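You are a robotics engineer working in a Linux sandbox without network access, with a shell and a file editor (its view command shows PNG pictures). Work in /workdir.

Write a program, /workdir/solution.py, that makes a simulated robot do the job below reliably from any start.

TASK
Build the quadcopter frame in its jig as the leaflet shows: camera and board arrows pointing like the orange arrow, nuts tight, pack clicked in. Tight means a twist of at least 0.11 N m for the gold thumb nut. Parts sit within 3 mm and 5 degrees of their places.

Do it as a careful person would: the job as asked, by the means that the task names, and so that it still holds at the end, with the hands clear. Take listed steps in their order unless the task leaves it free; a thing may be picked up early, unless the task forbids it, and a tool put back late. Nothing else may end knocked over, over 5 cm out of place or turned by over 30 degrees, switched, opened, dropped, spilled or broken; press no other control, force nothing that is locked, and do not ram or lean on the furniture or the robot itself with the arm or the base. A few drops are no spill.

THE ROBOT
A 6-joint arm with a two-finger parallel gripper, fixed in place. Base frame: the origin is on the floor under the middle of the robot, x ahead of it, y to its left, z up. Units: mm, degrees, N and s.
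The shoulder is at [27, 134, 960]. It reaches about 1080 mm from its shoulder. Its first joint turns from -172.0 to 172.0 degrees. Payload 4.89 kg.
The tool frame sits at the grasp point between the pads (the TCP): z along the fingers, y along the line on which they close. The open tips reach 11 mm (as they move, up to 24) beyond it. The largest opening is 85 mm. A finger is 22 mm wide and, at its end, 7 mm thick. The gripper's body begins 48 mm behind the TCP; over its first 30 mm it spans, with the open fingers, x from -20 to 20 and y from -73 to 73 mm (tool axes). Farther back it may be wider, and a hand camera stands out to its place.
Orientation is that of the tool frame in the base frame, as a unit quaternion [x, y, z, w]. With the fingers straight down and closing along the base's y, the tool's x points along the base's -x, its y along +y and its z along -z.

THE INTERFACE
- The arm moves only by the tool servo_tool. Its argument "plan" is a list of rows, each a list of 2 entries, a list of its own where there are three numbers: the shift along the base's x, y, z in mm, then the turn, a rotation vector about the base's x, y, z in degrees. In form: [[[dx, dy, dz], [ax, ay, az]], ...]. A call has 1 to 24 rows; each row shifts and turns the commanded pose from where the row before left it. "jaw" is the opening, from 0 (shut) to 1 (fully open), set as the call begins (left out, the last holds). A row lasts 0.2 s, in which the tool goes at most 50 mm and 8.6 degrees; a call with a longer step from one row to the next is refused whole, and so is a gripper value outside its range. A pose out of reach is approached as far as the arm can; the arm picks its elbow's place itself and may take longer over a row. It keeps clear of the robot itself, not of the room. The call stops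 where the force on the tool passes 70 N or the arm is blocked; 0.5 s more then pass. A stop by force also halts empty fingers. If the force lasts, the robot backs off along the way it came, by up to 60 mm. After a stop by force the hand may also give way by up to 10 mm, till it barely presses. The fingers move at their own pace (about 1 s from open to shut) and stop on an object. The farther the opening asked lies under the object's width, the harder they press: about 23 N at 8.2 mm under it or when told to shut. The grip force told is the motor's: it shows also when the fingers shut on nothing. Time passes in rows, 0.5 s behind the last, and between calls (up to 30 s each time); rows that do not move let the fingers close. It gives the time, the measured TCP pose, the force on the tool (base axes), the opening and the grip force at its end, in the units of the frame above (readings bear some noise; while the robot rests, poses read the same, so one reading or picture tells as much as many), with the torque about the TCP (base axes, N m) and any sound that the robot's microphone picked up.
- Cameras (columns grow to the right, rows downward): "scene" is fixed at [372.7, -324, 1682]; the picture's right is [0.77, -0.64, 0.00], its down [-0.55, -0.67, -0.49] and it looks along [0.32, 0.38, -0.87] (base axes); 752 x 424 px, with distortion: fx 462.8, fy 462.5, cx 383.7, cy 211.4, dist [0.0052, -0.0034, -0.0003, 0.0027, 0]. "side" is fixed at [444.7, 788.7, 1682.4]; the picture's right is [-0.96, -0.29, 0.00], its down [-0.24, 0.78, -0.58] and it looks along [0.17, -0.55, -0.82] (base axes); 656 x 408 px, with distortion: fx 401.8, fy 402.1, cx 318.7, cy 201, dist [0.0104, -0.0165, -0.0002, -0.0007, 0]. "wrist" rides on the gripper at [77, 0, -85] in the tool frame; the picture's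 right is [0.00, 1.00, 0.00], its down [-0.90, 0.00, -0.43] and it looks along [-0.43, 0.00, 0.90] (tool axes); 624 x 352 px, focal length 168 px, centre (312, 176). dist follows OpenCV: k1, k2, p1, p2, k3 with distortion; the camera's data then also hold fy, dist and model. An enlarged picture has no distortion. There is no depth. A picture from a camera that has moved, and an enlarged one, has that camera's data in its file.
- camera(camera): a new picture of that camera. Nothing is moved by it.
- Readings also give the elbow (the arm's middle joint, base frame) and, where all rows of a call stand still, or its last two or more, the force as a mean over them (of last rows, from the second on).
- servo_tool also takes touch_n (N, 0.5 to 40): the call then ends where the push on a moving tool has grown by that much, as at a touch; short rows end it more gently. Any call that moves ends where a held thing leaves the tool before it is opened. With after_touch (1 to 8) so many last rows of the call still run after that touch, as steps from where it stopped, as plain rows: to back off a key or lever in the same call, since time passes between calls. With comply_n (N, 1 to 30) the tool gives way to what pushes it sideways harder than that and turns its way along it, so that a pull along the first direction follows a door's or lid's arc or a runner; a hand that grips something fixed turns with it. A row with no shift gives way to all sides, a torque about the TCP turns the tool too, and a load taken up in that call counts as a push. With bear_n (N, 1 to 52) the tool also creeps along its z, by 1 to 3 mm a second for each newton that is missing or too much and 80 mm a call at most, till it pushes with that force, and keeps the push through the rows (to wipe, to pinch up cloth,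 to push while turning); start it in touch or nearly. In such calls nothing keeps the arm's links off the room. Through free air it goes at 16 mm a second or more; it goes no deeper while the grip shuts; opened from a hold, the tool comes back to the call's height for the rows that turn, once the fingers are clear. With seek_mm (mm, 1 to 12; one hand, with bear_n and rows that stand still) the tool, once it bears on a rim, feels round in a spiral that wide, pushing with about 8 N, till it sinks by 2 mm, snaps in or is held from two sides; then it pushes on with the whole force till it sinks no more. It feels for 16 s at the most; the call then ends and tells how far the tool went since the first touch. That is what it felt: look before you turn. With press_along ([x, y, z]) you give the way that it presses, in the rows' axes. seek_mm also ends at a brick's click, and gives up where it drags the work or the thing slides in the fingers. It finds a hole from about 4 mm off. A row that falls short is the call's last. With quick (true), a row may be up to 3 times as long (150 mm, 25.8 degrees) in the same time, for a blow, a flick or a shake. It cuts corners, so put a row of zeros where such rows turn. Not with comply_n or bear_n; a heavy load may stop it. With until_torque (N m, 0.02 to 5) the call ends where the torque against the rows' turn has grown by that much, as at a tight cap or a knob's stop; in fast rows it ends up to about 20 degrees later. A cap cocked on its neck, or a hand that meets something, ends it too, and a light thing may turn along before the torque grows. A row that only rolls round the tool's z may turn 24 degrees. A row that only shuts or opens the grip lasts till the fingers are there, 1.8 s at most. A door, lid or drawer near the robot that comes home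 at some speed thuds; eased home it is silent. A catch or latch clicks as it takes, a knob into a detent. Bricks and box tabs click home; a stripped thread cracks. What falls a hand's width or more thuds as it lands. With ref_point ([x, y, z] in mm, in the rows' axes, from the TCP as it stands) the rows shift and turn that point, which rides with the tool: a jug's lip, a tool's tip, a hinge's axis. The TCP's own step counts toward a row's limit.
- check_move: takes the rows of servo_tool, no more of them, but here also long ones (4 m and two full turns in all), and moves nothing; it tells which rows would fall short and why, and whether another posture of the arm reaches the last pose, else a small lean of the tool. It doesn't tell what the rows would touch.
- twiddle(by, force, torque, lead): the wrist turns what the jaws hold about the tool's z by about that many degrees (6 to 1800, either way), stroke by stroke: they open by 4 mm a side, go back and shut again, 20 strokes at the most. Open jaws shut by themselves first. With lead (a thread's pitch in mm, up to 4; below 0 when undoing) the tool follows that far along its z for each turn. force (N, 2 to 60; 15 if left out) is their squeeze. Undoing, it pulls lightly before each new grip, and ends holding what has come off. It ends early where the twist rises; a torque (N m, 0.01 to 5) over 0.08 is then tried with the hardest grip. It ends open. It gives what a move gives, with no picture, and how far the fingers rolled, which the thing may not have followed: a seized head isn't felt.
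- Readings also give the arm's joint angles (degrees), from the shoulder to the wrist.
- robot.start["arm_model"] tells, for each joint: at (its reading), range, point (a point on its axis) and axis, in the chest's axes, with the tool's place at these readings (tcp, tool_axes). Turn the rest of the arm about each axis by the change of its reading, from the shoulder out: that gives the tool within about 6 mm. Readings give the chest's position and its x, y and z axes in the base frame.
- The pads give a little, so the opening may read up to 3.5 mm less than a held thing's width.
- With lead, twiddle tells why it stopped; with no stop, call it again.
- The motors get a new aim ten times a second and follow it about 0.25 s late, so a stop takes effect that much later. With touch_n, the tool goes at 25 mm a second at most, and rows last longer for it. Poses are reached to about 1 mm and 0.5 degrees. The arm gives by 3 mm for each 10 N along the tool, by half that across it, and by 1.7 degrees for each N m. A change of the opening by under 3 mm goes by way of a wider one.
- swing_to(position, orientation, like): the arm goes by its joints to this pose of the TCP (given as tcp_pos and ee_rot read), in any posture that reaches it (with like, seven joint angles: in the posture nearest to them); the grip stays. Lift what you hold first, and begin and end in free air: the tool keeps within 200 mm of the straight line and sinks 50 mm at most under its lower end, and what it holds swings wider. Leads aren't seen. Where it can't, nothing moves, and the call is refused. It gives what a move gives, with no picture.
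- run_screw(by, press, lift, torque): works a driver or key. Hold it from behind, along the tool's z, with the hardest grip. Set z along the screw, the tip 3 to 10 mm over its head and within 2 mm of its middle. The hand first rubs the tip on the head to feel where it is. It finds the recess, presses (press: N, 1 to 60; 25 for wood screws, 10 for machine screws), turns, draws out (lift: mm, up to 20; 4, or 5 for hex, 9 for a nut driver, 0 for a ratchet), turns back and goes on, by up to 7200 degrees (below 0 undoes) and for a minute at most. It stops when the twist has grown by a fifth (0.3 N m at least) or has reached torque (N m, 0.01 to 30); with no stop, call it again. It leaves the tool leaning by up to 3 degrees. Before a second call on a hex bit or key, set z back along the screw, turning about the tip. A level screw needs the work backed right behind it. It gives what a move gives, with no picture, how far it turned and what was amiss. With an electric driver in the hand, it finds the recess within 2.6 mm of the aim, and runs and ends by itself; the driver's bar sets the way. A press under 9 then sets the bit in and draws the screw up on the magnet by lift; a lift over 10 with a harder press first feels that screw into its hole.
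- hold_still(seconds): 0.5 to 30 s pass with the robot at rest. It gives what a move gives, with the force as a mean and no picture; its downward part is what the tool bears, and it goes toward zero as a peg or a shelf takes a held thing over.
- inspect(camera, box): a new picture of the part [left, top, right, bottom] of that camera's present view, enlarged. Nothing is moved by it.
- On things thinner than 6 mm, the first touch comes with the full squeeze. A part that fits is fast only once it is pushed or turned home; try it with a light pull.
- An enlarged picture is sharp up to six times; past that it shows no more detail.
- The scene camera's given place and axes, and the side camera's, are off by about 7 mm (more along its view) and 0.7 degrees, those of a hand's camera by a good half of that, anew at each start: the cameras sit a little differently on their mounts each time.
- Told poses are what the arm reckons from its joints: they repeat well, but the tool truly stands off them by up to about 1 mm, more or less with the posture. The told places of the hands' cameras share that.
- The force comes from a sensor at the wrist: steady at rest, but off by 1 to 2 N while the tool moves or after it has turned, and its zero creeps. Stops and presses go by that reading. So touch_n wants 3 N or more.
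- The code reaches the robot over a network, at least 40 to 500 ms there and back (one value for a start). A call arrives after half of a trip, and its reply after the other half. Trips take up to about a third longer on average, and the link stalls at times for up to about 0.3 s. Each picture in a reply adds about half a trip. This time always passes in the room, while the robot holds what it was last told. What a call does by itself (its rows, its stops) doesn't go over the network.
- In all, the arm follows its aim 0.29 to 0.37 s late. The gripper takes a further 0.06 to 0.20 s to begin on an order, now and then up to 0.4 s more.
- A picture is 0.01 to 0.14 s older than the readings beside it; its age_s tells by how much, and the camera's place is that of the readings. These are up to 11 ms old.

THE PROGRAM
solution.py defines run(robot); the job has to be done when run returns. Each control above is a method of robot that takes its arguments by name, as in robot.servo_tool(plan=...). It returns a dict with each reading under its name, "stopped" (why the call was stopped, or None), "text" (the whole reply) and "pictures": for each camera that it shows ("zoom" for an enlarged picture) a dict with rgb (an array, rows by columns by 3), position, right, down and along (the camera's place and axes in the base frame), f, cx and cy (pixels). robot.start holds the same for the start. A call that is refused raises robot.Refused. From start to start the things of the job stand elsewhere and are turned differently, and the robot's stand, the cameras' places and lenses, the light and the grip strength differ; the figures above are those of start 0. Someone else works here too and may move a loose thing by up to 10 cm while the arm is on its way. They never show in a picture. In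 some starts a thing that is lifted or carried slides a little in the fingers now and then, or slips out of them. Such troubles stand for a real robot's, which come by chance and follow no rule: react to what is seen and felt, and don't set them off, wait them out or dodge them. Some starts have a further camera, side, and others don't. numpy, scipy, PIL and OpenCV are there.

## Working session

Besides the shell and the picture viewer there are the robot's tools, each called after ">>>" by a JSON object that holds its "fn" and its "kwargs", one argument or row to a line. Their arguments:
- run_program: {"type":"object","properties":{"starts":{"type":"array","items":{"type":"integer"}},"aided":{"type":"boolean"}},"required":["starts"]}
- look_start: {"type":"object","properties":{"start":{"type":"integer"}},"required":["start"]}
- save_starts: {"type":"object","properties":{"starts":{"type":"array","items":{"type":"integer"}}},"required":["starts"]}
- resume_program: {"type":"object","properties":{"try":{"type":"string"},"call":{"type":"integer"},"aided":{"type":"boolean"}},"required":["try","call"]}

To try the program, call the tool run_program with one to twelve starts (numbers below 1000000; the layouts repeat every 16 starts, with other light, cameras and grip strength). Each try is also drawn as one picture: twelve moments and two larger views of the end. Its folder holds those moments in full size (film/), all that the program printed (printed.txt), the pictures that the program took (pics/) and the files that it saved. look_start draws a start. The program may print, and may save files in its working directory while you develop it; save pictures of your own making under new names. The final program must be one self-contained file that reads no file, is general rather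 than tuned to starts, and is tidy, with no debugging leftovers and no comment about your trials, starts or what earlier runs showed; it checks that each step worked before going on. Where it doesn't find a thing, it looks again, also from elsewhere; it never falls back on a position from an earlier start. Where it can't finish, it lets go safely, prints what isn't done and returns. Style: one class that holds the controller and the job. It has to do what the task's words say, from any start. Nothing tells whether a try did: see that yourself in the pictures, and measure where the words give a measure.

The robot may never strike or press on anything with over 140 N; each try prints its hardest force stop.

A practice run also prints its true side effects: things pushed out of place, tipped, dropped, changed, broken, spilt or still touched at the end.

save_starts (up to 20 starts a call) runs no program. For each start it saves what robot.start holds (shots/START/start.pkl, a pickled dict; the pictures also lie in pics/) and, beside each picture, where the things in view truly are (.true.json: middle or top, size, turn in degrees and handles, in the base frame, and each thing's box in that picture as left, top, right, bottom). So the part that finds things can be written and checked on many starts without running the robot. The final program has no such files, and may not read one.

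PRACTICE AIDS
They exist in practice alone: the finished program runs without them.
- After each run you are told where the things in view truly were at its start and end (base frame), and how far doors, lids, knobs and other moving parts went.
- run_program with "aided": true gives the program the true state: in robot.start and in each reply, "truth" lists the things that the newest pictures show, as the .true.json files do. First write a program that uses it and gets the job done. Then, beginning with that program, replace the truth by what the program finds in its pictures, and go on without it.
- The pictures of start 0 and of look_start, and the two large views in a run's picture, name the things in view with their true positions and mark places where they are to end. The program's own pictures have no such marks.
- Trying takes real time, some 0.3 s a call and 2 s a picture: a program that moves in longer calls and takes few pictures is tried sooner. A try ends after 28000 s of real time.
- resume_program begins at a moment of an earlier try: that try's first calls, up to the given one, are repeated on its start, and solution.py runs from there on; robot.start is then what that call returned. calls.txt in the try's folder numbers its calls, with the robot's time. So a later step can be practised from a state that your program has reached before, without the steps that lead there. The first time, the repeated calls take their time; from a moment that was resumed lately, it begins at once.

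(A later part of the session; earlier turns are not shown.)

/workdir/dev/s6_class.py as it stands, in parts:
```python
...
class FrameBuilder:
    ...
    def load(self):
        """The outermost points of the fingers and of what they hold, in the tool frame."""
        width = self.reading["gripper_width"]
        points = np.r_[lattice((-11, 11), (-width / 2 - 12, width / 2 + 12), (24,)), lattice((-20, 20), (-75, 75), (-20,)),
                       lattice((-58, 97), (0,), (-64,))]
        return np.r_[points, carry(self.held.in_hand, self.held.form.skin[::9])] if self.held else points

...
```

```bash
cd /workdir/dev; cat s6_class.py
```

```text
# ---------------------------------------------------------------- the job

FIXTURES = ("leaflet", "board tray"), ("arm tray", "plate tray")
TWINS = {"bottom": "clip", "clip": "bottom"}
TWIST = .14
PARTS = {"bottom": 1, "clip": 1, "clamp": 1, "blue": 1, "green": 1, "purple": 1, "camera": 1, "aerial": 1,
         "pack": 1, "arm": 4, "nut": 4}

# The leaflet's steps: the part, its seat on the bottom plate, and how far over that it first meets its guides.
STEPS = ([("bottom", pose(), 5.5)]
         + [("arm", pose((0, 0, 3), (0, 0, a)), 33) for a in (45, 135, -135, -45)]
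         + [("clamp", pose((0, 0, 8)), 28), ("blue", pose((0, 0, 11)), 25), ("green", pose((0, 0, 19)), 17),
            ("purple", pose((0, 0, 27)), 9), ("aerial", pose((-70, 0, 3)), 43), ("camera", pose((70, 0, 3)), 43),
            ("clip", pose((0, 0, 36)), 10)]
         + [("nut", pose((x, y, 39)), 7) for x, y in np.array(POSTS)[[0, 2, 1, 3]]]
         + [("pack", pose((0, 0, 39)), 11)])


class FrameBuilder:
    """Finds the parts with the wrist camera and builds them into the jig, one by one."""

    def __init__(self, robot):
        self.robot = robot
        self.forms, self.grips = all_shapes(), all_grips()
        self.reading = robot.start
        self.aim = self.tool()
        self.mount = MOUNT
        self.things = []
        self.jig = self.frame = self.held = None
        self.floor = 740.
        self.done = 0
        self.heard = ""

    # ------------------------------------------------------------ moving

    def call(self, name, **arguments):
        reply = getattr(self.robot, name)(**arguments)
        if "tcp_pos" in reply:
            self.reading = reply
        self.heard += "".join(line for line in reply["text"].splitlines() if line.startswith("heard"))
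        return reply

    def tool(self):
        return pose(self.reading["tcp_pos"], Rotation.from_quat(self.reading["ee_rot"]).as_matrix())

    def follow(self, path, width=None, rest=1, **options):
        """Lead the tool through some poses, a row each; tells whether it got to the end unhindered."""
        path = list(path) or [self.aim]
        path += [path[-1]] * rest
        if width is not None:
            options["jaw"] = float(np.clip(width / OPEN, 0, 1))
        for first in range(0, len(path), 24):
            part = path[first:first + 24]
            plan = [[(B[:3, 3] - A[:3, 3]).tolist(), turn_of(B @ inv(A)).tolist()] for A, B in zip([self.aim] + part, part)]
            reply = self.call("servo_tool", plan=plan, **options)
            if reply["stopped"]:
                line = [T for A, B in zip([self.aim] + part, part) for T in between(A, B, .25)] if "row's line" in reply["text"] else []
                self.aim = min(line or [self.tool()], key=lambda T: np.linalg.norm(T[:3, 3] - self.reading["tcp_pos"]))
                return False
            self.aim = part[-1]
        if np.greater(apart(self.aim, self.tool()), (3, 2)).any() and np.linalg.norm(self.reading["contact_force"]) < 3:
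            self.aim = self.tool()
        return True

    def move(self, target, step=45., **options):
        return self.follow(between(self.aim, target, step), **options)

    def set_jaws(self, width):
        self.follow([], width, rest=0)

    def skins(self, without=()):
        """Surface points of all that is known on the table."""
        kept = [t for t in self.things if t is not self.held and all(t is not w for w in without)]
        return np.vstack([np.zeros((0, 3))] + [carry(t.T, t.form.skin) for t in kept])

    def solids(self, without, near):
        """The solids of the things around a place, as they may hide another."""
        kept = [t for t in self.things if t is not without and t is not self.held
                and np.linalg.norm(carry(t.T, t.form.middle) - near) < t.form.reach + 70]
        return np.vstack([np.zeros((0, FACES, 4))] + [moved_solids(t.T, t.form.solids) for t in kept])

    def load(self):
        """The outermost points of the fingers and of what they hold, in the tool frame."""
        width = self.reading["gripper_width"]
        points = np.r_[lattice((-11, 11), (-width / 2 - 12, width / 2 + 12), (24,)), lattice((-20, 20), (-75, 75), (-20,)),
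                       lattice((-58, 97), (0,), (-64,))]
        return np.r_[points, carry(self.held.in_hand, self.held.form.skin[::9])] if self.held else points

    def route(self, target):
        """A way to a tool pose: up, over all that lies between, clear of the leaflet, and down."""
        points, load = self.skins(), self.load()
        low = points[points[:, 2] < self.floor + 100]
        tall = np.vstack([np.zeros((0, 3))] + [carry(t.T, t.form.skin) for t in self.things if t.kind == "leaflet"])
        pulled = [shifted(T, -self.jig[:3, 1] * max(0, carry(inv(self.jig), T[:3, 3])[1] + 40)) for T in (self.aim, target)]
        for vias in ([], pulled[:1], pulled[1:], pulled):
            stops = [self.aim] + vias + [target]
            level = [self.aim] + [T for A, B in zip(stops, stops[1:]) for T in between(A, B, 30)]
            cruise = -np.inf
            for T in level:
                own = carry(T, load)
                under = low[((low[:, :2] > own[:, :2].min(0) - 12) & (low[:, :2] < own[:, :2].max(0) + 12)).all(1)]
                cruise = max(cruise, under[:, 2].max(initial=self.floor + 38) + 14 + T[2, 3] - own[:, 2].min())
            raised = [shifted(T, max(0, cruise - T[2, 3]) * Z) for T in stops]
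            stops = [self.aim] + raised + [target]
            legs = [between(A, B, 45 if k else 30) for k, (A, B) in enumerate(zip(stops, stops[1:])) if max(apart(A, B)) > .01]
            over = [T for A, B in zip(raised, raised[1:]) for T in between(A, B, 30)][:-1]
            if all(posture(T).stretch < 812 and room(T, hand_boxes(0, OPEN), tall, -np.inf) > 5
                   and np.linalg.norm(carry(T, load)[:, None] - tall[::3], axis=2).min(initial=99) > 8 for T in over):
                break
        return [T for leg in legs for T in leg + leg[-1:]]

    def travel(self, target, width=None):
        """Go to a tool pose through free air."""
        for _ in range(2):
            if self.follow(self.route(target), width):
                return True
            if self.held and not self.holding():
                return False
            self.move(shifted(self.aim, 35 * Z), 15)
        raise RuntimeError("the arm's way is blocked")

    # ------------------------------------------------------------ looking

    def picture(self, points, pad=8.):
        """An enlarged wrist picture that holds some points, with pad mm around them."""
        whole = make_view(np.zeros((352, 624, 0)), self.aim @ self.mount, 168.2, 312, 176)
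        pixels = project(whole, points)
        pad *= whole.f / np.linalg.norm(points.mean(0) - whole.camera[:3, 3])
        low, high = pixels.min(0) - pad, pixels.max(0) + pad
        half = np.clip(((high - low) / whole.size).max(), 1 / 6, .99) * whole.size / 2
        middle = np.clip((low + high) / 2, half + .1, whole.size - half - .1)
        p = self.call("inspect", camera="wrist", box=[*map(float, middle - half), *map(float, middle + half)])["pictures"]["zoom"]
        axes = Rotation.from_matrix(np.c_[p["right"], p["down"], p["along"]]).as_matrix()
        tool = pose(p["position"], axes) @ inv(MOUNT)
        hand = moved_solids(tool, hand_solids(self.reading["gripper_width"]))
        view = make_view(p["rgb"], tool @ self.mount, p["f"], p["cx"], p["cy"], hand)
        view.tool = tool
        if np.linalg.norm(self.reading["contact_force"]) < 2.5:
            self.aim = nudged(self.aim, .2 * np.r_[tool[:3, 3] - self.aim[:3, 3], turn_of(tool @ inv(self.aim))], self.aim[:3, 3])
        return view

    def view_of(self, point, yaw, slant, height, lean, half):
        """A picture of the table around a point, from a height over it and at a slant; the tool leans towards it."""
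        for more in range(0, 31, 6):
            R = turn(yaw * Z) @ turn(-(lean + more) * Y) @ DOWN
            eye = point + turn(yaw * Z) @ (-height * math.tan(math.radians(slant + more)), 0, height)
            target = pose(eye - R @ MOUNT[:3, 3], R)
            if posture(target).within:
                break
        else:
            return []
        if self.things:
            self.travel(target)
        elif not self.move(target):
            raise RuntimeError("the arm's way is blocked")
        return [self.picture(point[None], half)]

    def find_jig(self):
        """Find the jig by its shape; its y is taken to point away from the robot."""
        self.move(pose(self.aim[:3, 3] * (1, 1, 0) + 1120 * Z, self.aim[:3, :3]), width=OPEN)
        form, views = self.forms["jig"], []
        for places in (((560, 250), (560, -100)), ((680, -400), (680, 75), (680, 550))):
            for x, y in places:
                views += self.view_of(np.array([x + 170., y, self.floor]), 0, 27, 450, 15, 190)
            for floor in self.floor + np.array([0, -20, 20, -40, 40]):
                found = search(sweep(views, (400, -700), (1150, 800), floor), form, views, 8)[0]
                if found.merit > .33:
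                    away = found.T[:3, 1] @ (found.T[:3, 3] - SHOULDER) > 0
                    self.jig = found.T @ pose(rot=(0, 0, 0 if away else 180))
                    return
        raise RuntimeError("the jig is not in sight")

    def calibrate(self, views):
        """Fit the jig's pose and the camera's true seat on the hand together."""
        form, error = self.forms["jig"], np.zeros(6)
        stiffness = np.diag(1 / np.array([30.] * 6 + [5.] * 3 + [1.] * 3) ** 2)
        for span in (8, 8, 6, 4, 2.5, 1.5, 1, .7, .7):
            found = []
            for view in views:
                view.camera = view.tool @ self.mount
                m = measure(view, form, self.jig, span)
                if m:
                    g, R = m.J[:, :3], view.camera[:3, :3]
                    m.J = np.c_[m.J, -g @ R, -np.radians(np.cross(m.points - view.camera[:3, 3], g)) @ R]
                    found.append(m)
            m = joined(found)
            step, _ = settle(m, m.J, span * np.array([.5, .5, .4, .33, .27, .22]), stiffness, np.r_[np.zeros(6), -error])
            self.jig, error = nudged(self.jig, step[:6], carry(self.jig, form.middle)), error + step[6:]
            self.mount = MOUNT @ pose(error[:3], error[3:])
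        self.floor = self.jig[2, 3] - 6

    def circle_jig(self):
        """Pictures of the jig from all round."""
        stands = (0, 20, 0), (120, 20, 0), (90, 35, 25), (0, 35, 25), (-90, 0, -20), (-120, 20, 0)
        return [v for yaw, slant, lean in stands for v in self.view_of(self.jig[:3, 3] + 5 * Z, yaw, slant, 200, lean, 100)]

    def survey(self, spots=None, height=310):
        """Overlapping pictures round some spots, given in the jig's frame, or else of the whole work area."""
        if spots is None:
            spots = [(side * x, y) for y, side in ((-170, 1), (170, -1), (0, 1)) for x in range(-450, 451, 225)]
        views = []
        for x, y in spots:
            slant = max(0, math.degrees(math.atan2(y + 40, height)))
            views += self.view_of(carry(self.jig, (x, y, 0)), heading(self.jig[:3, 1]), slant, height, max(0, slant - 10), 141)
        return views

    def add(self, kind, T, loose=True):
        thing = SimpleNamespace(kind=kind, form=self.forms[kind], T=T, loose=loose, sure=True, parked=False, trust=1.,
                                grip=None, gripped=None, in_hand=None)
        self.things.append(thing)
        return thing

    def forget(self, thing):
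        self.things = [t for t in self.things if t is not thing]

    def crowded(self, form, T, without=None):
        """Whether a thing at pose T would be inside a known part."""
        points = carry(T, form.skin[::3])
        for other in self.things:
            if other is not without and other.kind in PARTS and other is not self.held:
                mine, theirs = carry(T, form.middle), carry(other.T, other.form.middle)
                gaps = np.linalg.norm(points[:, None] - carry(other.T, other.form.skin[::2]), axis=2).min(1) \
                    if np.linalg.norm(mine - theirs) < form.reach + other.form.reach else np.array([99])
                if (gaps < 5).mean() > .4:
                    return True
        return False

    def grids(self, views, centre, reach, raised):
        """Grids of evidence round a place: one on the table and, if raised, two more for what may lie on the frame."""
        low, high, middle = centre - reach, centre + reach, self.jig[:3, 3]
        boxes = [(low, high, 0)] + [(np.maximum(low, middle - 200), np.minimum(high, middle + 200), z) for z in (22, 44) if raised]
        return [sweep(views, a, b, self.floor + z) for a, b, z in boxes if (b - a)[:2].min() > 40]

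    def recognise(self, views, kinds, toppled):
        """Look for as many things of some kinds as are missing, and note them."""
        grids = self.grids(views, self.jig[:3, 3], abs(self.jig[:3, :3]) @ (620, 320, 0), self.done > 0 and kinds[0] in PARTS)
        fits = [(found, kind) for kind in kinds if self.missing(kind) for grid in grids
                for found in search(grid, self.forms[kind], views, 8 + 4 * PARTS.get(kind, 1), None, toppled and kind in PARTS)]
        for found, kind in sorted(fits, key=lambda pair: -pair[0].merit):
            form, centre = self.forms[kind], carry(found.T, self.forms[kind].middle)
            if not self.missing(kind) or found.merit < .2:
                continue
            if kind not in PARTS:
                self.add(kind, shifted(found.T, (self.floor + 6 * (kind != "leaflet") - found.T[2, 3]) * Z), False)
            elif np.linalg.norm((centre - SHOULDER)[:2]) < FARTHEST and not self.crowded(form, found.T):
                self.add(kind, found.T).sure = found.merit > .6
            else:
                continue
            claim(views, form, found.T, kind == "leaflet")

    def missing(self, kind):
        return sum(t.kind == kind for t in self.things) < PARTS.get(kind, 1)

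    def take_stock(self, views, toppled=True):
        """Note all the things that some pictures show and that aren't known yet."""
        for view in views:
            view.camera = view.tool @ self.mount
        for thing in self.things:
            claim(views, thing.form, thing.T, thing.kind == "leaflet")
        for attempt in range(4):
            for kinds in (*FIXTURES, list(PARTS)[:-2], list(PARTS)[-2:]):
                if any(map(self.missing, kinds)):
                    self.recognise(views, kinds, toppled or attempt > 0)
            doubtful = [t for t in self.things if not t.sure]
            if all([self.examine(t, self.aim) for t in sorted(doubtful, key=lambda t: -t.T[:3, 3] @ self.jig[:3, 0])]):
                break

    def get_bearings(self):
        self.find_jig()
        wide = self.survey()
        close = self.circle_jig()
        self.calibrate(wide[-3:-2] + close)
        self.add("jig", self.jig, False)
< truncated lines 274-305 >
...and T[2, 2] < -.5:
            T = over
        return T @ pose(rot=heading(T[2, :2]) * Z) if thing.kind == "nut" else T

    def best_fit(self, thing, views, half):
        """The best fit of a thing in some close pictures: near where it was, or else within half mm of that."""
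        form, centre = thing.form, carry(thing.T, thing.form.middle)
        others = self.solids(thing, centre)

        def refined(T):
            found = fit(form, T, views, 5, form.slack, others)
            found = max(found, fit(form, found.T, views, 2.5, form.slack, others), key=lambda f: f.score)
            stands_out = max(1. if how.tint in ("dark", "copper") else tinted(form, how, found.T, views) for how in form.ways)
            found.merit = found.score * min(1, stands_out / .7) * min(1, found.seen / form.reach / 4) \
                * (carry(found.T, form.skin)[:, 2].min() > self.floor - 3) * (not self.crowded(form, found.T, thing))
            found.rank = found.merit * np.mean([in_sight(view, form, found.T) for view in views])
            return found

        best = refined(thing.T)
        if best.merit < .6 or thing.kind == "nut":
            grids = self.grids(views, centre, half + form.reach, self.done > 0 and self.on_jig(thing))
            starts = [f.T for grid in grids for f in search(grid, form, views, 8, others, best.merit < .45)[:4]]
            if thing.kind == "nut":
                middle = carry(max(map(refined, starts), key=lambda f: f.rank).T, form.middle)
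                starts += [pose(middle - R @ form.middle, R) for a in (0, 35, 90) for b in range(0, 360 if a else 1, 30 if a > 40 else 60)
                           for R in [turn(b * Z) @ turn(a * X)]]
            best = max([best, *map(refined, starts)], key=lambda f: f.rank)
        return best

    def mixed_up(self, thing, found, views):
        """The two frame plates share their outline. Tells whether one was taken for the other, and puts that right."""
        if thing.kind not in TWINS or self.done:
            return False
        if fit(self.forms[TWINS[thing.kind]], found.T, views, 2.5).score < max(found.score, .5):
            return False
        thing.T = found.T
        for plate in [t for t in self.things if t.kind in TWINS]:
            plate.kind = TWINS[plate.kind]
            plate.form, plate.sure = self.forms[plate.kind], False
        return True

    def examine(self, thing, like):
        """Measure a loose thing from close by; it is forgotten if it isn't there."""
        for _ in range(3):
            centre, views = carry(thing.T, thing.form.middle), []
            for T in self.vantages(centre, like):
                self.travel(T, OPEN)
                views.append(self.picture(carry(thing.T, thing.form.skin), 14))
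            found = self.best_fit(thing, views, 25) if views else None
            if found and self.mixed_up(thing, found, views):
                return False
            if not found or found.merit < .38:
                break
            thing.T, thing.sure = self.rest_pose(thing, found.T, views), True
            if np.linalg.norm(carry(thing.T, thing.form.middle) - centre) < 14:
                return True
        self.forget(thing)
        return False

    def locate(self, thing, like):
        """Measure a loose thing; where it has gone, look for it round about."""
        if self.examine(thing, like):
            return True
        x, y, _ = carry(inv(self.jig) @ thing.T, thing.form.middle)
        self.take_stock(self.survey([(x + dx, np.clip(y + dy, -190, 170)) for dx, dy in corners(80, 45)]))
        return False

    def see_held(self):
        """Measure how the held thing lies in the fingers; gives the picture, or None if the thing isn't there."""
        thing = self.held
        view = self.picture(carry(self.aim @ thing.in_hand, thing.form.skin), 5)
        T, axes = view.tool @ thing.gripped, view.tool[:3, :3]
        others = self.solids(thing, carry(T, thing.form.middle))
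        found = fit(thing.form, T, [view], 3, (1.5, 1, .6, 1.5, 2, 2), others, axes=axes)
        if found.score < .5:
            starts = [view.tool @ pose((x, 0, z), (0, a, 0)) @ thing.gripped for x, z, a in lattice((-5, 0, 5), (-3, 0, 4), (-12, 0, 12))]
            slid = max((fit(thing.form, T, [view], 5, (5, 1, 4, 3, 12, 3), others, axes=axes) for T in starts), key=lambda f: f.score)
            if slid.score > 1.15 * found.score:
                found, thing.gripped = slid, inv(view.tool) @ slid.T
        if found.score < .33:
            return None
        thing.in_hand = inv(view.tool) @ found.T
        return view

    # ------------------------------------------------------------ gripping

    def surroundings(self, thing, T):
        """The floor and the points that the hand must avoid round a thing at pose T, the thing's own among them."""
        own, points = carry(T, thing.form.skin), self.skins([thing])
        lowest, centre = own[:, 2].min(), carry(T, thing.form.middle)
        points = points[np.linalg.norm(points - centre, axis=1) < np.where(points[:, 2] > self.floor + 25, 450, 170)]
        points[abs(points[:, 2] - lowest) < 1.3, 2] = lowest
        return np.r_[points, own], lowest if abs(lowest - self.floor) < 2.5 else self.floor

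    def reach_into(self, grip, T, around, gap):
        """How far past its spot a grip can reach on a thing at pose T; None if that isn't enough."""
        tool = T @ grip.T
        if not posture(tool).within or not posture(backed(tool, 25)).within:
            return None
        depth = min(grip.depth, room(tool, hand_boxes(grip.width, min(OPEN, grip.width + 2 * gap)), *around) - .3)
        return depth if depth >= grip.least else None

    def pick_options(self, thing, fitting, steepest=STEEP):
        """The grips that can take a thing where it lies, the cheapest first."""
        around, options = self.surroundings(thing, thing.T), []
        for grip in self.grips[thing.kind]:
            if (grip.fitting or not fitting) and lean_of(thing.T @ grip.T) < steepest:
                for gap, price in ((7, 0), (4, .4), (2.5, 1)):
                    depth = self.reach_into(grip, thing.T, around, gap)
                    if depth is not None:
                        cost = (grip.cost + price + (lean_of(thing.T @ grip.T) / 35) ** 2
                                + 2 * (grip.depth - depth) / (grip.depth - grip.least))
                        options.append(SimpleNamespace(grip=grip, depth=depth, gap=gap, cost=cost))
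        return sorted(options, key=lambda option: option.cost)

    def plan_fitting(self, thing, seat):
        """The best grip that both takes a thing where it lies and sets it on its seat."""
        period, best = 30 if thing.kind == "nut" else thing.form.period, None
        seats = [seat @ pose(rot=a * Z) for a in range(0, 360, period)]
        arounds = [self.surroundings(thing, T) for T in seats]
        for option in self.pick_options(thing, True):
            if best and option.cost > best.cost:
                break
            grip = option.grip
            for T, around in zip(seats, arounds):
                depth = self.reach_into(grip, T, around, 3)
                if depth is None:
                    continue
                last = posture(T @ grip.T).last
                cost = (option.cost + grip.pitch / 8 + 2 * max(0, option.depth - depth) / (grip.depth - grip.least)
                        + abs(last - posture(thing.T @ grip.T).last) / 900 + abs(last) / 900
                        + 1.5 * (thing.kind == "arm" and grip.T[0, 0] > 0))
                if not best or cost < best.cost:
                    best = SimpleNamespace(grip=grip, depth=min(depth, option.depth), gap=option.gap, cost=cost, goal=T)
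        return best

    def free_places(self, thing, R):
        """Poses in which a thing, turned by R and then about the vertical, lies by itself on the bare table."""
        taken = np.ones((260, 620), np.uint8)
        taken[:8], taken[-25:], taken[:, :20], taken[:, -20:] = 0, 0, 0, 0
        origin = np.array([-620, -262])
        for other in self.things:
            if other is not thing:
                outline = (carry(inv(self.jig) @ other.T, other.form.skin)[:, :2] - origin) / 2
                cv2.fillConvexPoly(taken, cv2.convexHull(outline.astype(np.int32)), 0)
        clearance = 2 * cv2.distanceTransform(taken, cv2.DIST_L2, 3)
        spots, here, places = lattice(range(-560, 561, 16), range(-230, 130, 12)), carry(thing.T, thing.form.middle), []
        for yaw in range(0, 360, 30):
            T = pose(rot=self.jig[:3, :3] @ turn(yaw * Z) @ R)
            own = carry(T, thing.form.skin - thing.form.middle)
            cells = ((spots[:, None] + (own[::6] @ self.jig[:3, :2]) - origin) / 2).astype(int).clip(0, (619, 259))
            gaps = clearance[cells[..., 1], cells[..., 0]].min(1)
            centres = carry(self.jig, at_height(spots, 0)) * (1, 1, 0) + (self.floor - own[:, 2].min()) * Z
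            costs = (np.linalg.norm(centres - here, axis=1) / 400 - np.minimum(gaps, 36) / 12
                     + np.maximum(np.linalg.norm((centres - SHOULDER)[:, :2], axis=1) - 800, 0) / 20)
            for k in [k for k in np.argsort(costs) if gaps[k] > 10][:12:3]:
                places.append((costs[k], shifted(T, centres[k] - T[:3, :3] @ thing.form.middle)))
        return [T for _, T in sorted(places, key=lambda pair: pair[0])]

    def attitudes(self, thing):
        """The turns in which a thing might be set down, the most helpful first; from some it topples the last bit."""
        up, upright = thing.T[2, :3], turn(33 * Y) @ Z if thing.kind == "aerial" else Z
        others = sorted((rest for rest in thing.form.rests if angle(rest, up) > 35 < angle(rest, upright)),
                        key=lambda rest: angle(rest, upright) + angle(rest, up) / 4)
        nearer = [rest for rest in others if angle(rest, upright) < angle(up, upright) - 20]
        worse = [rest for rest in others if angle(up, upright) > 60 and angle(rest, upright) < 120]
        for rest in [upright] + nearer + [up] * (not thing.parked) + worse + [up]:
            for topple in [a for a in (0, 12, 22, 32) if a <= angle(rest, up)]:
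                yield swing(turn(unit(np.cross(rest, up)) * topple) @ rest, Z)

    def plan_parking(self, thing, steepest=STEEP):
        """A grip and a free place for setting a thing down within easy reach, and the right way up if possible."""
        options = self.pick_options(thing, False, steepest)
        for R in self.attitudes(thing):
            usable = [o for o in options if angle(R @ o.grip.T[:3, 2], -Z) < max(STEEP, lean_of(thing.T @ o.grip.T) + 5)]
            places, best = self.free_places(thing, R)[:32] if usable else [], None
            arounds = [self.surroundings(thing, T) for T in places]
            for option in usable:
                grip = option.grip
                cost = option.cost + (angle(R @ grip.T[:3, 2], -Z) / 35) ** 2
                if best and cost > best.cost:
                    continue
                for rank, (T, around) in enumerate(zip(places, arounds)):
                    depth = self.reach_into(grip, shifted(T, Z), around, 4)
                    if depth is not None:
                        cost += rank / 20 + 2 * max(0, option.depth - depth) / (grip.depth - grip.least)
                        if not best or cost < best.cost:
                            best = SimpleNamespace(grip=grip, depth=min(depth, option.depth), gap=option.gap, cost=cost, goal=T)
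                        break
            if best:
                return best
        return self.plan_parking(thing, STEEPEST) if steepest < STEEPEST else None

    def slipped(self):
        """Whether the held thing has left the fingers."""
        return self.reading["gripper_width"] < self.held.grip.width - 5.5 or "left the tool" in self.reading["text"]

    def holding(self):
        """Whether the fingers still stand as far apart as the held thing is wide."""
        return not self.slipped() and self.reading["gripper_width"] < self.held.grip.width + 3.5

    def pick(self, thing, plan):
        """Grip a thing and lift it off."""
        grip = plan.grip
        tool = backed(thing.T @ grip.T, -plan.depth - .8 * (plan.depth < 2))
        width = min(OPEN, grip.width + 2 * plan.gap)
        top = ((tool[:3, 3] - carry(thing.T, thing.form.skin)) @ tool[:3, 2]).max() + tip(width)
        start = backed(tool, min(top, 45) + 10)
        if np.less(apart(self.aim, start), (45, 8)).all():
            self.move(start, width=width, rest=3)
        else:
            self.travel(start, width)
        self.set_jaws(width)
        path = between(start, backed(tool, 5), 5)
        if not self.follow(path + between(path[-1], tool, 1.7), rest=2, touch_n=7) and apart(self.aim, tool)[0] > 2.5:
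            self.move(start, 15)
            return False
        self.set_jaws(max(0, grip.width - 14))
        thing.grip, self.held = grip, thing
        thing.gripped = thing.in_hand = inv(self.aim) @ thing.T
        if self.holding():
            self.move(shifted(self.aim, 14 * Z), 5, touch_n=12)
            if self.holding() and self.see_held():
                return True
            self.move(shifted(self.aim, (tool[2, 3] + 1 - self.aim[2, 3]) * Z), 3, touch_n=4)
        self.let_go(width)
        return False

    def let_go(self, width=None):
        """Open the fingers a little and draw them out; what has slipped from them is taken to lie below."""
        thing, slipped = self.held, self.slipped()
        thing.T, self.held = self.aim @ thing.in_hand, None
        if slipped:
            thing.T, thing.trust = shifted(thing.T, (self.floor + 3 - carry(thing.T, thing.form.skin)[:, 2].min()) * Z), 1.
        else:
            self.set_jaws(width or thing.grip.width + 6)
        self.follow(between(self.aim, backed(self.aim, 8), 4) + between(backed(self.aim, 8), backed(self.aim, 36), 20))

    def set_down(self, goal):
        """Carry the held thing to a free place and leave it there."""
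        thing = self.held
        tool = goal @ inv(thing.in_hand)
        if self.holding() and self.travel(shifted(tool, 12 * Z)) and self.holding():
            self.follow(between(self.aim, shifted(tool, 4 * Z), 4) + between(shifted(tool, 4 * Z), shifted(tool, -.5 * Z), 1.2), touch_n=3.5)
        self.let_go(min(OPEN, thing.grip.width + 8))
        thing.parked = True

    def put_aside(self):
        """Leave the held thing, turned as it is, on the nearest free place."""
        thing = self.held
        thing.T = self.aim @ thing.in_hand
        places = self.free_places(thing, thing.T[:3, :3]) if self.holding() else []
        boxes = hand_boxes(thing.grip.width, min(OPEN, thing.grip.width + 8))
        for T in places:
            tool = shifted(T @ inv(thing.in_hand), 2 * Z)
            if posture(tool).within and room(tool, boxes, self.skins(), self.floor - 4) > 0:
                return self.set_down(T)
        self.let_go()
```

```bash
cd /workdir/dev; cat s7_job.py tail_dev.py tail_final.py
```

```text
    # ------------------------------------------------------------ clearing the way

    def loose_ones(self, kind):
        """The parts of a kind that are still to be built in; the table is searched anew if none is known."""
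        for attempt in range(4):
            found = [t for t in self.things if t.kind == kind and t.loose]
            if found:
                return found
            self.take_stock(self.circle_jig() if attempt == 1 else self.survey(height=310 - 20 * attempt))
        raise RuntimeError(f"no {kind} is to be found")

    def look_at(self, thing):
        """Measure a thing from where it would be gripped."""
        options = self.pick_options(thing, True) or self.pick_options(thing, False, STEEPEST)
        return self.locate(thing, thing.T @ options[0].grip.T if options else self.aim)

    def park(self, thing):
        """Move a thing to a free place on the table; where it can't be gripped, move a neighbour out of the way."""
        plan = self.plan_parking(thing)
        if not plan:
            own = carry(thing.T, thing.form.skin[::5])
            gaps = [(np.linalg.norm(own[:, None] - carry(t.T, t.form.skin[::5]), axis=2).min(), t)
                    for t in self.things if t.loose and t is not thing]
            movable = (t for gap, t in sorted(gaps, key=lambda pair: pair[0]) if gap < 45 and self.plan_parking(t))
            thing = next(movable, None)
            plan = thing and self.look_at(thing) and self.plan_parking(thing)
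        if plan and self.pick(thing, plan):
            self.set_down(plan.goal)

    def on_jig(self, thing):
        return (abs(carry(inv(self.jig) @ thing.T, thing.form.skin)[:, :2]) < (104, 96)).all(1).any()

    def clear_jig(self, but=None):
        """Take all the loose parts but those of one kind off the jig, the uppermost first."""
        for _ in range(16):
            others = [t for t in self.things if t.loose and t.kind != but and self.on_jig(t)]
            if not others:
                return
            thing = max(others, key=lambda t: carry(t.T, t.form.skin)[:, 2].min())
            if self.look_at(thing) and self.on_jig(thing):
                self.park(thing)
        raise RuntimeError("the jig could not be cleared")

    # ------------------------------------------------------------ building

    def line_up(self, target):
        """Bring the held thing to a pose by sight; tells whether it is still in the fingers."""
        for rounds_left in (2, 1, 0):
            view = self.holding() and self.see_held()
            if not view:
                return False
            have, skin = view.tool @ self.held.in_hand, self.held.form.skin
            if self.held.kind == "nut":
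                target = pose(target[:3, 3], swing(have[:3, 2], target[:3, 2]) @ have[:3, :3])
            self.note("line up", inv(target) @ have)
            if abs(carry(target, skin) - carry(have, skin))[:, :2].max() < (.7 if rounds_left == 1 else .5) or not rounds_left:
                return True
            end = target @ inv(have) @ self.aim
            if angle(end[:3, 2], self.aim[:3, 2]) > 9:
                return False
            self.follow(between(self.aim, shifted(end, 4 * Z), 5) + between(shifted(end, 4 * Z), end, 2), rest=2)

    def height_over(self, goal):
        """How far the held thing stands over its seat."""
        thing = self.held
        return (carry(self.tool() @ thing.in_hand, thing.form.middle) - carry(goal, thing.form.middle))[2]

    def bear(self, force, **options):
        """Press the held thing down for a moment."""
        self.follow([], rest=7, bear_n=force, press_along=[0, 0, -1], **options)
        self.aim = self.tool()

    def insert(self, goal, entry):
        """Lower the held thing over its guides; tells whether it is on them. If not, it is lifted clear again.

        What is already threaded on is only pushed further: pulled back, it could jam and lift the frame.
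        """
        thing = self.held
        hover = shifted(goal, (entry + 2.5) * Z)
        home = {"nut": 5.7, "bottom": 1.6}.get(thing.kind, 2.2)
        threaded = home if thing.kind in ("nut", "bottom", "pack") else entry - 3.5
        if not self.travel(hover @ inv(thing.in_hand)):
            return False
        for attempt, (x, y) in enumerate(((0, 0), (0, 0), (.9, 0), (-.9, 0), (0, .8), (0, -.8))):
            if not self.line_up(shifted(hover, self.aim[:3, :3] @ (x, y, 0))):
                return False
            top, self.heard = self.aim, ""
            self.follow(between(top, shifted(top, -(entry + 5.5) * Z), 2), touch_n=5 + attempt / 2)
            self.note("inserted", self.height_over(goal))
            if self.holding() and home < self.height_over(goal) < (np.inf if attempt % 2 else threaded):
                self.bear(8, seek_mm=2)
                self.note("sought", self.height_over(goal))
            if not self.holding():
                return False
            if thing.kind == "nut" and self.height_over(goal) < 1:
                self.note("inverted nut")
                thing.gripped = thing.in_hand = thing.in_hand @ pose(11 * Z, 180 * X)
                thing.trust = 99.
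                self.move(top, 4)
                return False
            if self.height_over(goal) < threaded and (thing.kind != "pack" or self.click_in()):
                return True
            self.move(shifted(self.aim, (top[2, 3] - self.aim[2, 3]) * Z), 4, rest=2)
        return False

    def click_in(self):
        """Press the pack down till its clips are heard to take."""
        for force in (12, 19):
            if not self.heard:
                self.bear(force)
        self.note("click in", self.heard)
        return "snap" in self.heard or "click" in self.heard

    def tighten(self):
        """Spin the held nut down till the twist shows that it is tight."""
        for _ in range(6):
            reply = self.call("twiddle", by=1800, force=15, torque=TWIST, lead=.7)
            if "rose to the torque" in reply["text"]:
                break
        self.aim, self.held = self.tool(), None
        self.move(shifted(self.aim, 35 * Z), 8)
        return "rose to the torque" in reply["text"]

    def sits(self, thing, T, goal):
        """Whether a thing at pose T is on its seat."""
        form, off = thing.form, inv(goal) @ T
        spin = 0 if thing.kind == "nut" else abs(wrap(heading(off[:3, 0]) * 360 / form.period)) * form.period / 360
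        return np.linalg.norm(carry(off, form.middle) - form.middle) < 2.3 and max(spin, angle(off[:3, 2], Z) - 2 * (thing.kind == "nut")) < 3.5

    def measure_frame(self, plate, others):
        """Whether the bottom plate lies flat in the jig; if so, note its pose, with x along the orange arrow."""
        views, goal = self.circle_jig(), plate.T
        found = fit(plate.form, goal, views, 2.5, (1, 1, 1, .3, .3, 1), others)
        self.note("frame", found, inv(goal) @ found.T)
        if found.score < .4 or found.T[2, 3] - goal[2, 3] > 1.1 or angle(found.T[:3, 2], goal[:3, 2]) > .7:
            return False
        ways = [found.T @ pose(rot=a * Z) for a in (0, 180)]
        plate.T = self.frame = max(ways, key=lambda T: np.mean(samples(views, "orange", carry(T, ORANGE_ARROW - 9.7 * Z))))
        return True

    def in_place(self, thing, goal):
        """Whether pictures show a thing on its seat. If not, the thing is noted where they show it."""
        thing.T, others = goal, self.solids(thing, carry(goal, thing.form.middle))
        if thing.kind == "bottom":
            return self.measure_frame(thing, others)
        found = fit(thing.form, goal, [self.picture(carry(goal, thing.form.skin), 8)], 3, (2, 2, 3, 3, 3, 2), others)
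        self.note("in place", found, inv(goal) @ found.T)
        if found.score > .38 and self.sits(thing, found.T, goal) or self.examine(thing, self.aim) and self.sits(thing, thing.T, goal):
            thing.T = goal
            return True
        return False

    def fit_part(self, kind, seat, entry):
        """Fetch a part and put it in its place."""
        for _ in range(14):
            self.clear_jig(kind)
            goal = self.frame @ seat
            plans = [(self.plan_fitting(t, goal), t) for t in self.loose_ones(kind)]
            plan, thing = min(plans, key=lambda pair: (pair[0].cost if pair[0] else 50) - 99 * self.on_jig(pair[1]))
            if not (self.locate(thing, thing.T @ plan.grip.T) if plan else self.look_at(thing)):
                continue
            if kind not in ("bottom", "nut", "pack") and self.sits(thing, thing.T, goal):
                thing.T, thing.loose = goal, False
                return
            plan = self.plan_fitting(thing, goal)
            if plan is None:
                self.park(thing)
                continue
            if not self.pick(thing, plan):
                continue
            if not self.insert(plan.goal, entry):
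                self.put_aside()
                continue
            if kind != "nut":
                self.move(shifted(self.aim, 1.2 * (kind == "pack") * Z), rest=0)
                self.let_go()
            elif not self.tighten():
                thing.T = plan.goal
                continue
            if self.in_place(thing, plan.goal) or kind in ("nut", "pack"):
                thing.loose = False
                return
        raise RuntimeError(f"the {kind} could not be fitted")

    def build(self):
        self.get_bearings()
        if any(map(self.missing, PARTS)):
            self.clear_jig()
            self.take_stock(self.circle_jig())
        self.checkpoint()
        for kind, seat, entry in STEPS[self.done:]:
            self.fit_part(kind, seat, entry)
            self.done += 1
            self.checkpoint()

    def work(self):
        """Do the job as far as it goes, and end with the hand empty and clear of the work."""
        try:
            self.build()
            print("The frame is built.")
        except (RuntimeError, ValueError, self.robot.Refused) as trouble:
            self.note(traceback.format_exc())
            print(f"Stopped, as {trouble}. Not fitted:", ", ".join(kind for kind, _, _ in STEPS[self.done:]))
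            if self.held:
                self.put_aside()
        self.move(shifted(self.aim, max(0, self.floor + 200 - self.aim[2, 3]) * Z), 30)

    def note(self, *a):
        pass

    def checkpoint(self):
        pass


# ======== development harness (not part of the final file)
import os, pickle, time, json, traceback, functools
np.set_printoptions(suppress=True, linewidth=200, precision=2)
STATE = ("aim", "mount", "things", "jig", "frame", "held", "floor", "done")
CFG = __CFG__


def fmt(a):
    if isinstance(a, np.ndarray) and a.shape == (4, 4):
        return f"[{a[:3, 3].round(2)} {turn_of(a).round(1)}]"
    if isinstance(a, SimpleNamespace):
        if hasattr(a, "kind"):
            return f"<{a.kind} {carry(a.T, a.form.middle).round(1)} yaw {heading(a.T[:3, 0]):.0f} tilt {angle(a.T[:3, 2], Z):.0f}>"
        if hasattr(a, "grip"):
            return f"<plan w{a.grip.width} at{a.grip.T[:3, 3].round(0)} pitch{a.grip.pitch} d{a.depth:.1f} gap{a.gap} c{a.cost:.1f}>"
        if hasattr(a, "score"):
            return f"<fit {a.score:.2f} m{getattr(a, 'merit', 0):.2f} seen{a.seen:.0f} {fmt(a.T)}>"
        return "<..>"
    if isinstance(a, float):
        return f"{a:.2f}"
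    if isinstance(a, (list, tuple)):
        return "(" + ",".join(fmt(x) for x in a[:5]) + ")"
    return str(a)


class Dev(FrameBuilder):
    n = 0
    level = 0
    pics = 0

    def note(self, *a):
        open("log.txt", "a").write(f"{self.n:4d} {self.reading['time_s']:6.1f} " + "  " * self.level + " ".join(fmt(x) for x in a) + "\n")

    def call(self, name, **k):
        r = super().call(name, **k)
        self.n += 1
        if name != "inspect":
            extra = {a: b for a, b in k.items() if a not in ("plan", "jaw")}
            lines = [l for l in r["text"].split("\n") if not l.startswith(("time_s", "tcp_pos", "ee_rot", "contact_force", "wrist_torque", "gripper_", "joint", "elbow", "chest"))]
            if r.get("stopped") or extra.keys() - {"touch_n"} or np.linalg.norm(r["contact_force"]) > 12 or "sound" in r["text"] or "heard" in r["text"]:
                self.note("*", name, extra, "z%.2f" % r["tcp_pos"][2], "F", np.array(r["contact_force"]), "M", np.array(r["wrist_torque"]), "w", r["gripper_width"], "|", " / ".join(lines).replace("the force on the tool changed by as much as was asked; the commanded pose now lies on the row's line, as far along as the tool got", "TOUCH")[:400])
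        return r

    def picture(self, *a, **k):
        v = super().picture(*a, **k)
        v.n = self.n
        pickle.dump(dict(rgb=cv2.imencode(".png", v.rgb)[1], tool=v.tool, camera=v.camera, f=v.f, c=v.c, width=self.reading["gripper_width"],
                         held=self.held and (self.held.kind, self.held.in_hand), things=[(t.kind, t.T) for t in self.things if t is not self.held]),
                    open(f"v{self.n:04d}.pkl", "wb"))
        return v

    def recognise(self, views, kinds, toppled):
        n = len(self.things)
        super().recognise(views, kinds, toppled)
        self.note("recognised", *[fmt(t) + "?" * (not t.sure) for t in self.things[n:]])

    nuts = 0

    def tighten(self):
        self.nuts += 1
        special = CFG.get("torques") and self.nuts == 1
        if self.nuts <= int(CFG.get("tight", 9)) or special:
            self.skipped = False
            if special:
                for tq in (.14, .14, .14, .14, .17, .2, .25, .3):
                    self.call("twiddle", by=1800, force=15, torque=tq, lead=.7)
            return super().tighten()
        self.let_go()
        self.skipped = True
        return True

    def in_place(self, thing, goal):
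        if thing.kind == "nut" and getattr(self, "skipped", False):
            r = super().in_place(thing, shifted(goal, 3 * Z))
            return r
        return super().in_place(thing, goal)

    def checkpoint(self):
        state = {k: v for k, v in vars(self).items() if k not in ("robot", "forms", "grips", "reading")}
        forms = [t.form for t in self.things]
        for t in self.things:
            t.form = None
        pickle.dump(state, open(f"state{self.n}.pkl", "wb"))
        for t, f in zip(self.things, forms):
            t.form = f
        self.note("CHECKPOINT", self.n, "done", self.done, "cpu %.0f" % time.process_time())
        if self.done >= CFG.get("stop", 99):
            raise RuntimeError("dev stop")


def traced(name):
    f = getattr(Dev, name)

    @functools.wraps(f)
    def g(self, *a, **k):
        before = [fmt(x) for x in a]
        self.level += 1
        try:
            r = f(self, *a, **k)
        finally:
            self.level -= 1
        self.note(name, *before, "->", r, *([a[0]] if name == "examine" else []), *([self.held.in_hand] if name == "see_held" and self.held else []))
        return r
    setattr(Dev, name, g)


for _n in ("examine", "best_fit", "pick", "plan_parking", "see_held", "insert", "park", "fit_part", "set_down", "put_aside", "tighten", "loose_ones", *CFG.get("trace", ())):
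    if hasattr(FrameBuilder, _n):
        traced(_n)


def run(robot):
    b = Dev(robot)
    if robot.start["time_s"] > 1:
        vars(b).update(pickle.loads(bytes.fromhex(CFG["state"])))
        b.level = 0
        for t in b.things:
            t.form = b.forms[t.kind]
    try:
        if CFG.get("exp"):
            exec(CFG["exp"], globals(), {"b": b, "self": b})
        else:
            b.work() if hasattr(b, "work") else b.build()
    except Exception:
        print(traceback.format_exc()[-120:])
        b.note(traceback.format_exc())
    print("done", b.done, "calls", b.n, "time", b.reading["time_s"], "cpu", time.process_time())


def run(robot):
    FrameBuilder(robot).work()
```

```bash
cd /workdir/dev; sed -n 268,310p s6_class.py; cd ../runs/022_start239; ls | head -30; sed -n 300,325p calls.txt | cut -c1-400; tail -40 log.txt | cut -c1-500
```

```text
    def get_bearings(self):
        self.find_jig()
        wide = self.survey()
        close = self.circle_jig()
        self.calibrate(wide[-3:-2] + close)
        self.add("jig", self.jig, False)
        self.frame = self.jig @ pose(9.7 * Z)
        self.take_stock(wide + close[::3], False)

    def vantages(self, point, like):
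        """Two free tool poses from which the camera sees a point from different sides, turned nearly like a pose."""
        points, boxes, options = self.skins(), hand_boxes(0, OPEN), []
        outward = unit((point - SHOULDER) * (1, 1, 0))
        turns = [turn(lean * np.cross(outward, Z)) @ turn(yaw * Z) @ DOWN for lean in (0, 15, 30, 42) for yaw in range(0, 360, 30)]
        for R in [like[:3, :3]] + turns:
            T = pose(point, R)
            options.append((len(between(like, pose(like[:3, 3], R), 99)) + lean_of(T) / 10 * (R is not like[:3, :3]), len(options), T))
        for _, _, T in sorted(options):
            for back in (62, 85, 115):
                shifts = (0, 0), (-65, 45), (-65, -45), (-30, 65), (-30, -65), (-77, 0), (10, 70), (10, -70)
                free = [V for V in (T @ pose((x, y, -back)) for x, y in shifts)
                        if posture(V).within and room(V, boxes, points, self.floor) > 10]
                if len(free) > 1 and apart(free[0], backed(T, back))[0] < 1:
                    return free[1], free[0]
        return ()

    def rest_pose(self, thing, T, views):
        """Of the poses in which a thing looks alike, the one with its countersinks right, or else its top up."""
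        form = thing.form
        if thing.kind == "nut" and abs(T[2, 2]) > .975:
            level = nudged(T, np.r_[0, 0, 0, turn_of(swing(T[:3, 2], T[2, 2] * Z))], carry(T, form.middle))
            T = fit(form, level, views, 1.5, (3, 3, 3, .1, .1, .1)).T
        over = nudged(T, np.r_[0, 0, 0, 180 * T[:3, 0]], carry(T, form.middle))
        if form.underside:
            vote = sunk(form, T, views) - sunk(form, over, views)
            self.note("vote", vote, T[2, 2])
            T = over if vote + thing.trust * np.sign(T[:3, 2] @ thing.T[:3, 2]) < 0 else T
        elif thing.kind in ("clamp", "pack", "camera") and T[2, 2] < -.5:
            T = over
        return T @ pose(rot=heading(T[2, :2]) * Z) if thing.kind == "nut" else T

    def best_fit(self, thing, views, half):
        """The best fit of a thing in some close pictures: near where it was, or else within half mm of that."""
calls.txt
film
film.png
log.txt
pics
printed.txt
solution.py
state115.pkl
state207.pkl
state229.pkl
state278.pkl
state311.pkl
v0003.pkl
v0005.pkl
v0007.pkl
v0009.pkl
v0011.pkl
v0013.pkl
v0015.pkl
v0017.pkl
v0019.pkl
v0021.pkl
v0023.pkl
v0025.pkl
v0027.pkl
v0029.pkl
v0031.pkl
v0033.pkl
v0035.pkl
v0037.pkl
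300 658.5 s servo_tool
301 660.4 s servo_tool
302 660.8 s inspect
303 665.4 s servo_tool
304 665.8 s inspect
305 668.1 s servo_tool
306 668.5 s inspect
307 674.3 s servo_tool
308 675.6 s servo_tool
309 677.3 s servo_tool
310 679.4 s servo_tool
311 679.9 s inspect
312 686.3 s servo_tool
313 692.2 s servo_tool
314 693.9 s servo_tool
315 694.3 s inspect
316 697.8 s servo_tool
317 699.6 s servo_tool
318 702.5 s servo_tool
319 704.4 s servo_tool
320 706.3 s servo_tool
 307  674.3   insert [[844.14  49.65 758.65] [  0.1   0.2 134.9]] 33 -> True
 311  679.4   in place <fit 0.54 m0.00 seen477 [[845.22  49.44 759.46] [ -0.5  -0.2 135. ]]> [[-0.91 -0.61  0.81] [-0.5  0.3  0.1]]
 311  679.4 fit_part arm [[0. 0. 3.] [  -0.   -0. -135.]] 33 -> None
 311  679.4 CHECKPOINT 311 done 4 cpu 70
 311  679.4   loose_ones arm -> (<arm [1007.5  431.   758.6] yaw -42 tilt 1>)
 312  686.3     * servo_tool {} z893.80 F [ 2.  12.3  2.6] M [-1.57  0.39 -0.34] w 85.30 | 
 313  692.2     * servo_tool {} z831.10 F [ 0.  23.   4.8] M [-1.89  0.46 -1.57] w 85.30 | 
 314  693.9     * servo_tool {} z804.80 F [-0.3 23.6  4.5] M [-1.91  0.39 -1.65] w 85.30 | mean force: [-0.14, 23.36, 4.62] / the forearm leant on something, up to 20 N
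 316  697.8     * servo_tool {} z828.70 F [ 0.  23.4  4.9] M [-1.89  0.49 -1.68] w 85.30 | mean force: [0.51, 23.26, 4.87] / the forearm leant on something, up to 75 N / hardest press of base, trunk or arm so far: 73 N / stops so far: 1 / stopped in row 8: the arm was blocked (forearm on something outside); the commanded pose is now the measured one
 317  699.6     * servo_tool {} z864.00 F [ 0.  23.1  4.3] M [-1.81  0.43 -1.66] w 85.30 | hardest press of base, trunk or arm so far: 73 N / stops so far: 1
 318  702.5     * servo_tool {} z828.80 F [-0.2 23.1  4.6] M [-1.82  0.45 -1.67] w 85.30 | mean force: [-0.17, 23.37, 5.32] / the forearm leant on something, up to 73 N / hardest press of base, trunk or arm so far: 73 N / stops so far: 2 / stopped in row 6: the arm was blocked (forearm on something outside); the commanded pose is now the measured one
 319  704.4     * servo_tool {} z864.20 F [-0.2 23.1  4.3] M [-1.77  0.41 -1.69] w 85.30 | hardest press of base, trunk or arm so far: 73 N / stops so far: 2
 319  704.4 Traceback (most recent call last):
  File "solution.py", line 1627, in work
    self.build()
    ~~~~~~~~~~^^
  File "solution.py", line 1620, in build
    self.fit_part(kind, seat, entry)
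    ~~~~~~~~~~~~~^^^^^^^^^^^^^^^^^^^
  File "solution.py", line 1741, in g
    r = f(self, *a, **k)
  File "solution.py", line 1588, in fit_part
    if not (self.locate(thing, thing.T @ plan.grip.T) if plan else self.look_at(thing)):
                                                                   ~~~~~~~~~~~~^^^^^^^
  File "solution.py", line 1443, in look_at
    return self.locate(thing, thing.T @ options[0].grip.T if options else self.aim)
           ~~~~~~~~~~~^^^^^^^^^^^^^^^^^^^^^^^^^^^^^^^^^^^^^^^^^^^^^^^^^^^^^^^^^^^^^
  File "solution.py", line 1231, in locate
    if self.examine(thing, like):
       ~~~~~~~~~~~~^^^^^^^^^^^^^
  File "solution.py", line 1741, in g
    r = f(self, *a, **k)
  File "solution.py", line 1216, in examine
    self.travel(T, OPEN)
    ~~~~~~~~~~~^^^^^^^^^
  File "solution.py", line 985, in travel
    raise RuntimeError("the arm's way is blocked")
RuntimeError: the arm's way is blocked

 320  706.3 * servo_tool {} z940.00 F [ 0.6 23.6  4.3] M [-1.82  0.49 -1.62] w 85.30 | hardest press of base, trunk or arm so far: 73 N / stops so far: 2
```

```bash
cd /workdir; python - <<'E'
import pickle
d=pickle.load(open('/workdir/shots/0/start.pkl','rb'))
print(d.keys()); 
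import pprint; pprint.pprint(d['arm_model']); print(d['text'])
E
```

```text
dict_keys(['stopped', 'text', 'time_s', 'tcp_pos', 'ee_rot', 'contact_force', 'wrist_torque', 'gripper_width', 'gripper_force', 'joint angles', 'elbow', 'chest position', 'chest axes', 'pictures', 'arm_model'])
{'at': [13.69, -5.14, 0.0, 116.0, 110.86, 89.97, 13.73],
 'axis': [[0.0, 0.0, 1.0],
          [-0.2367, 0.9716, 0.0],
          [0.0, 0.0, 0.0],
          [-0.2367, 0.9716, 0.0],
          [0.2367, -0.9716, 0.0],
          [-0.9716, -0.2367, 0.0],
          [-0.0001, 0.0005, -1.0]],
 'point': [[60.0, 0.0, 0.0],
           [27.3, 134.1, 0.0],
           [27.3, 134.1, 0.0],
           [21.4, -2.2, 423.3],
           [377.3, 84.5, 283.7],
           [347.2, 207.9, 283.7],
           [444.4, 231.6, 183.7]],
 'range': [[-170.0, 170.0],
           [-95.0, 112.0],
           [0.0, 0.0],
           [2.0, 164.0],
           [-66.0, 273.0],
           [-170.0, 170.0],
           [-175.0, 175.0]],
 'slides': [False, False, False, False, False, False, False],
 'tcp': [444.3, 231.7, 41.7],
 'tool_axes': [[-1.0, 0.0007, 0.0001],
               [0.0007, 1.0, 0.0005],
               [-0.0001, 0.0005, -1.0]]}
time_s: 0.0
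tcp_pos: [444.4, 231.9, 1001.7]
ee_rot: [0.0, 1.0, 0.0, 0.0]
contact_force: [0.0, 0.0, 0.0]
wrist_torque: [0.0, 0.0, 0.0]
gripper_width: 85.2
gripper_force: 0.1
joint angles: [13.7, -5.1, 0.0, 116.0, 110.9, 90.0, 13.7]
elbow: [21.1, -2.0, 1383.1]
chest position: [0.1, -0.0, 960.2]
chest axes: [[1.0, 0.0, 0.0], [0.0, 1.0, 0.0], [0.0, 0.0, 1.0]]
```

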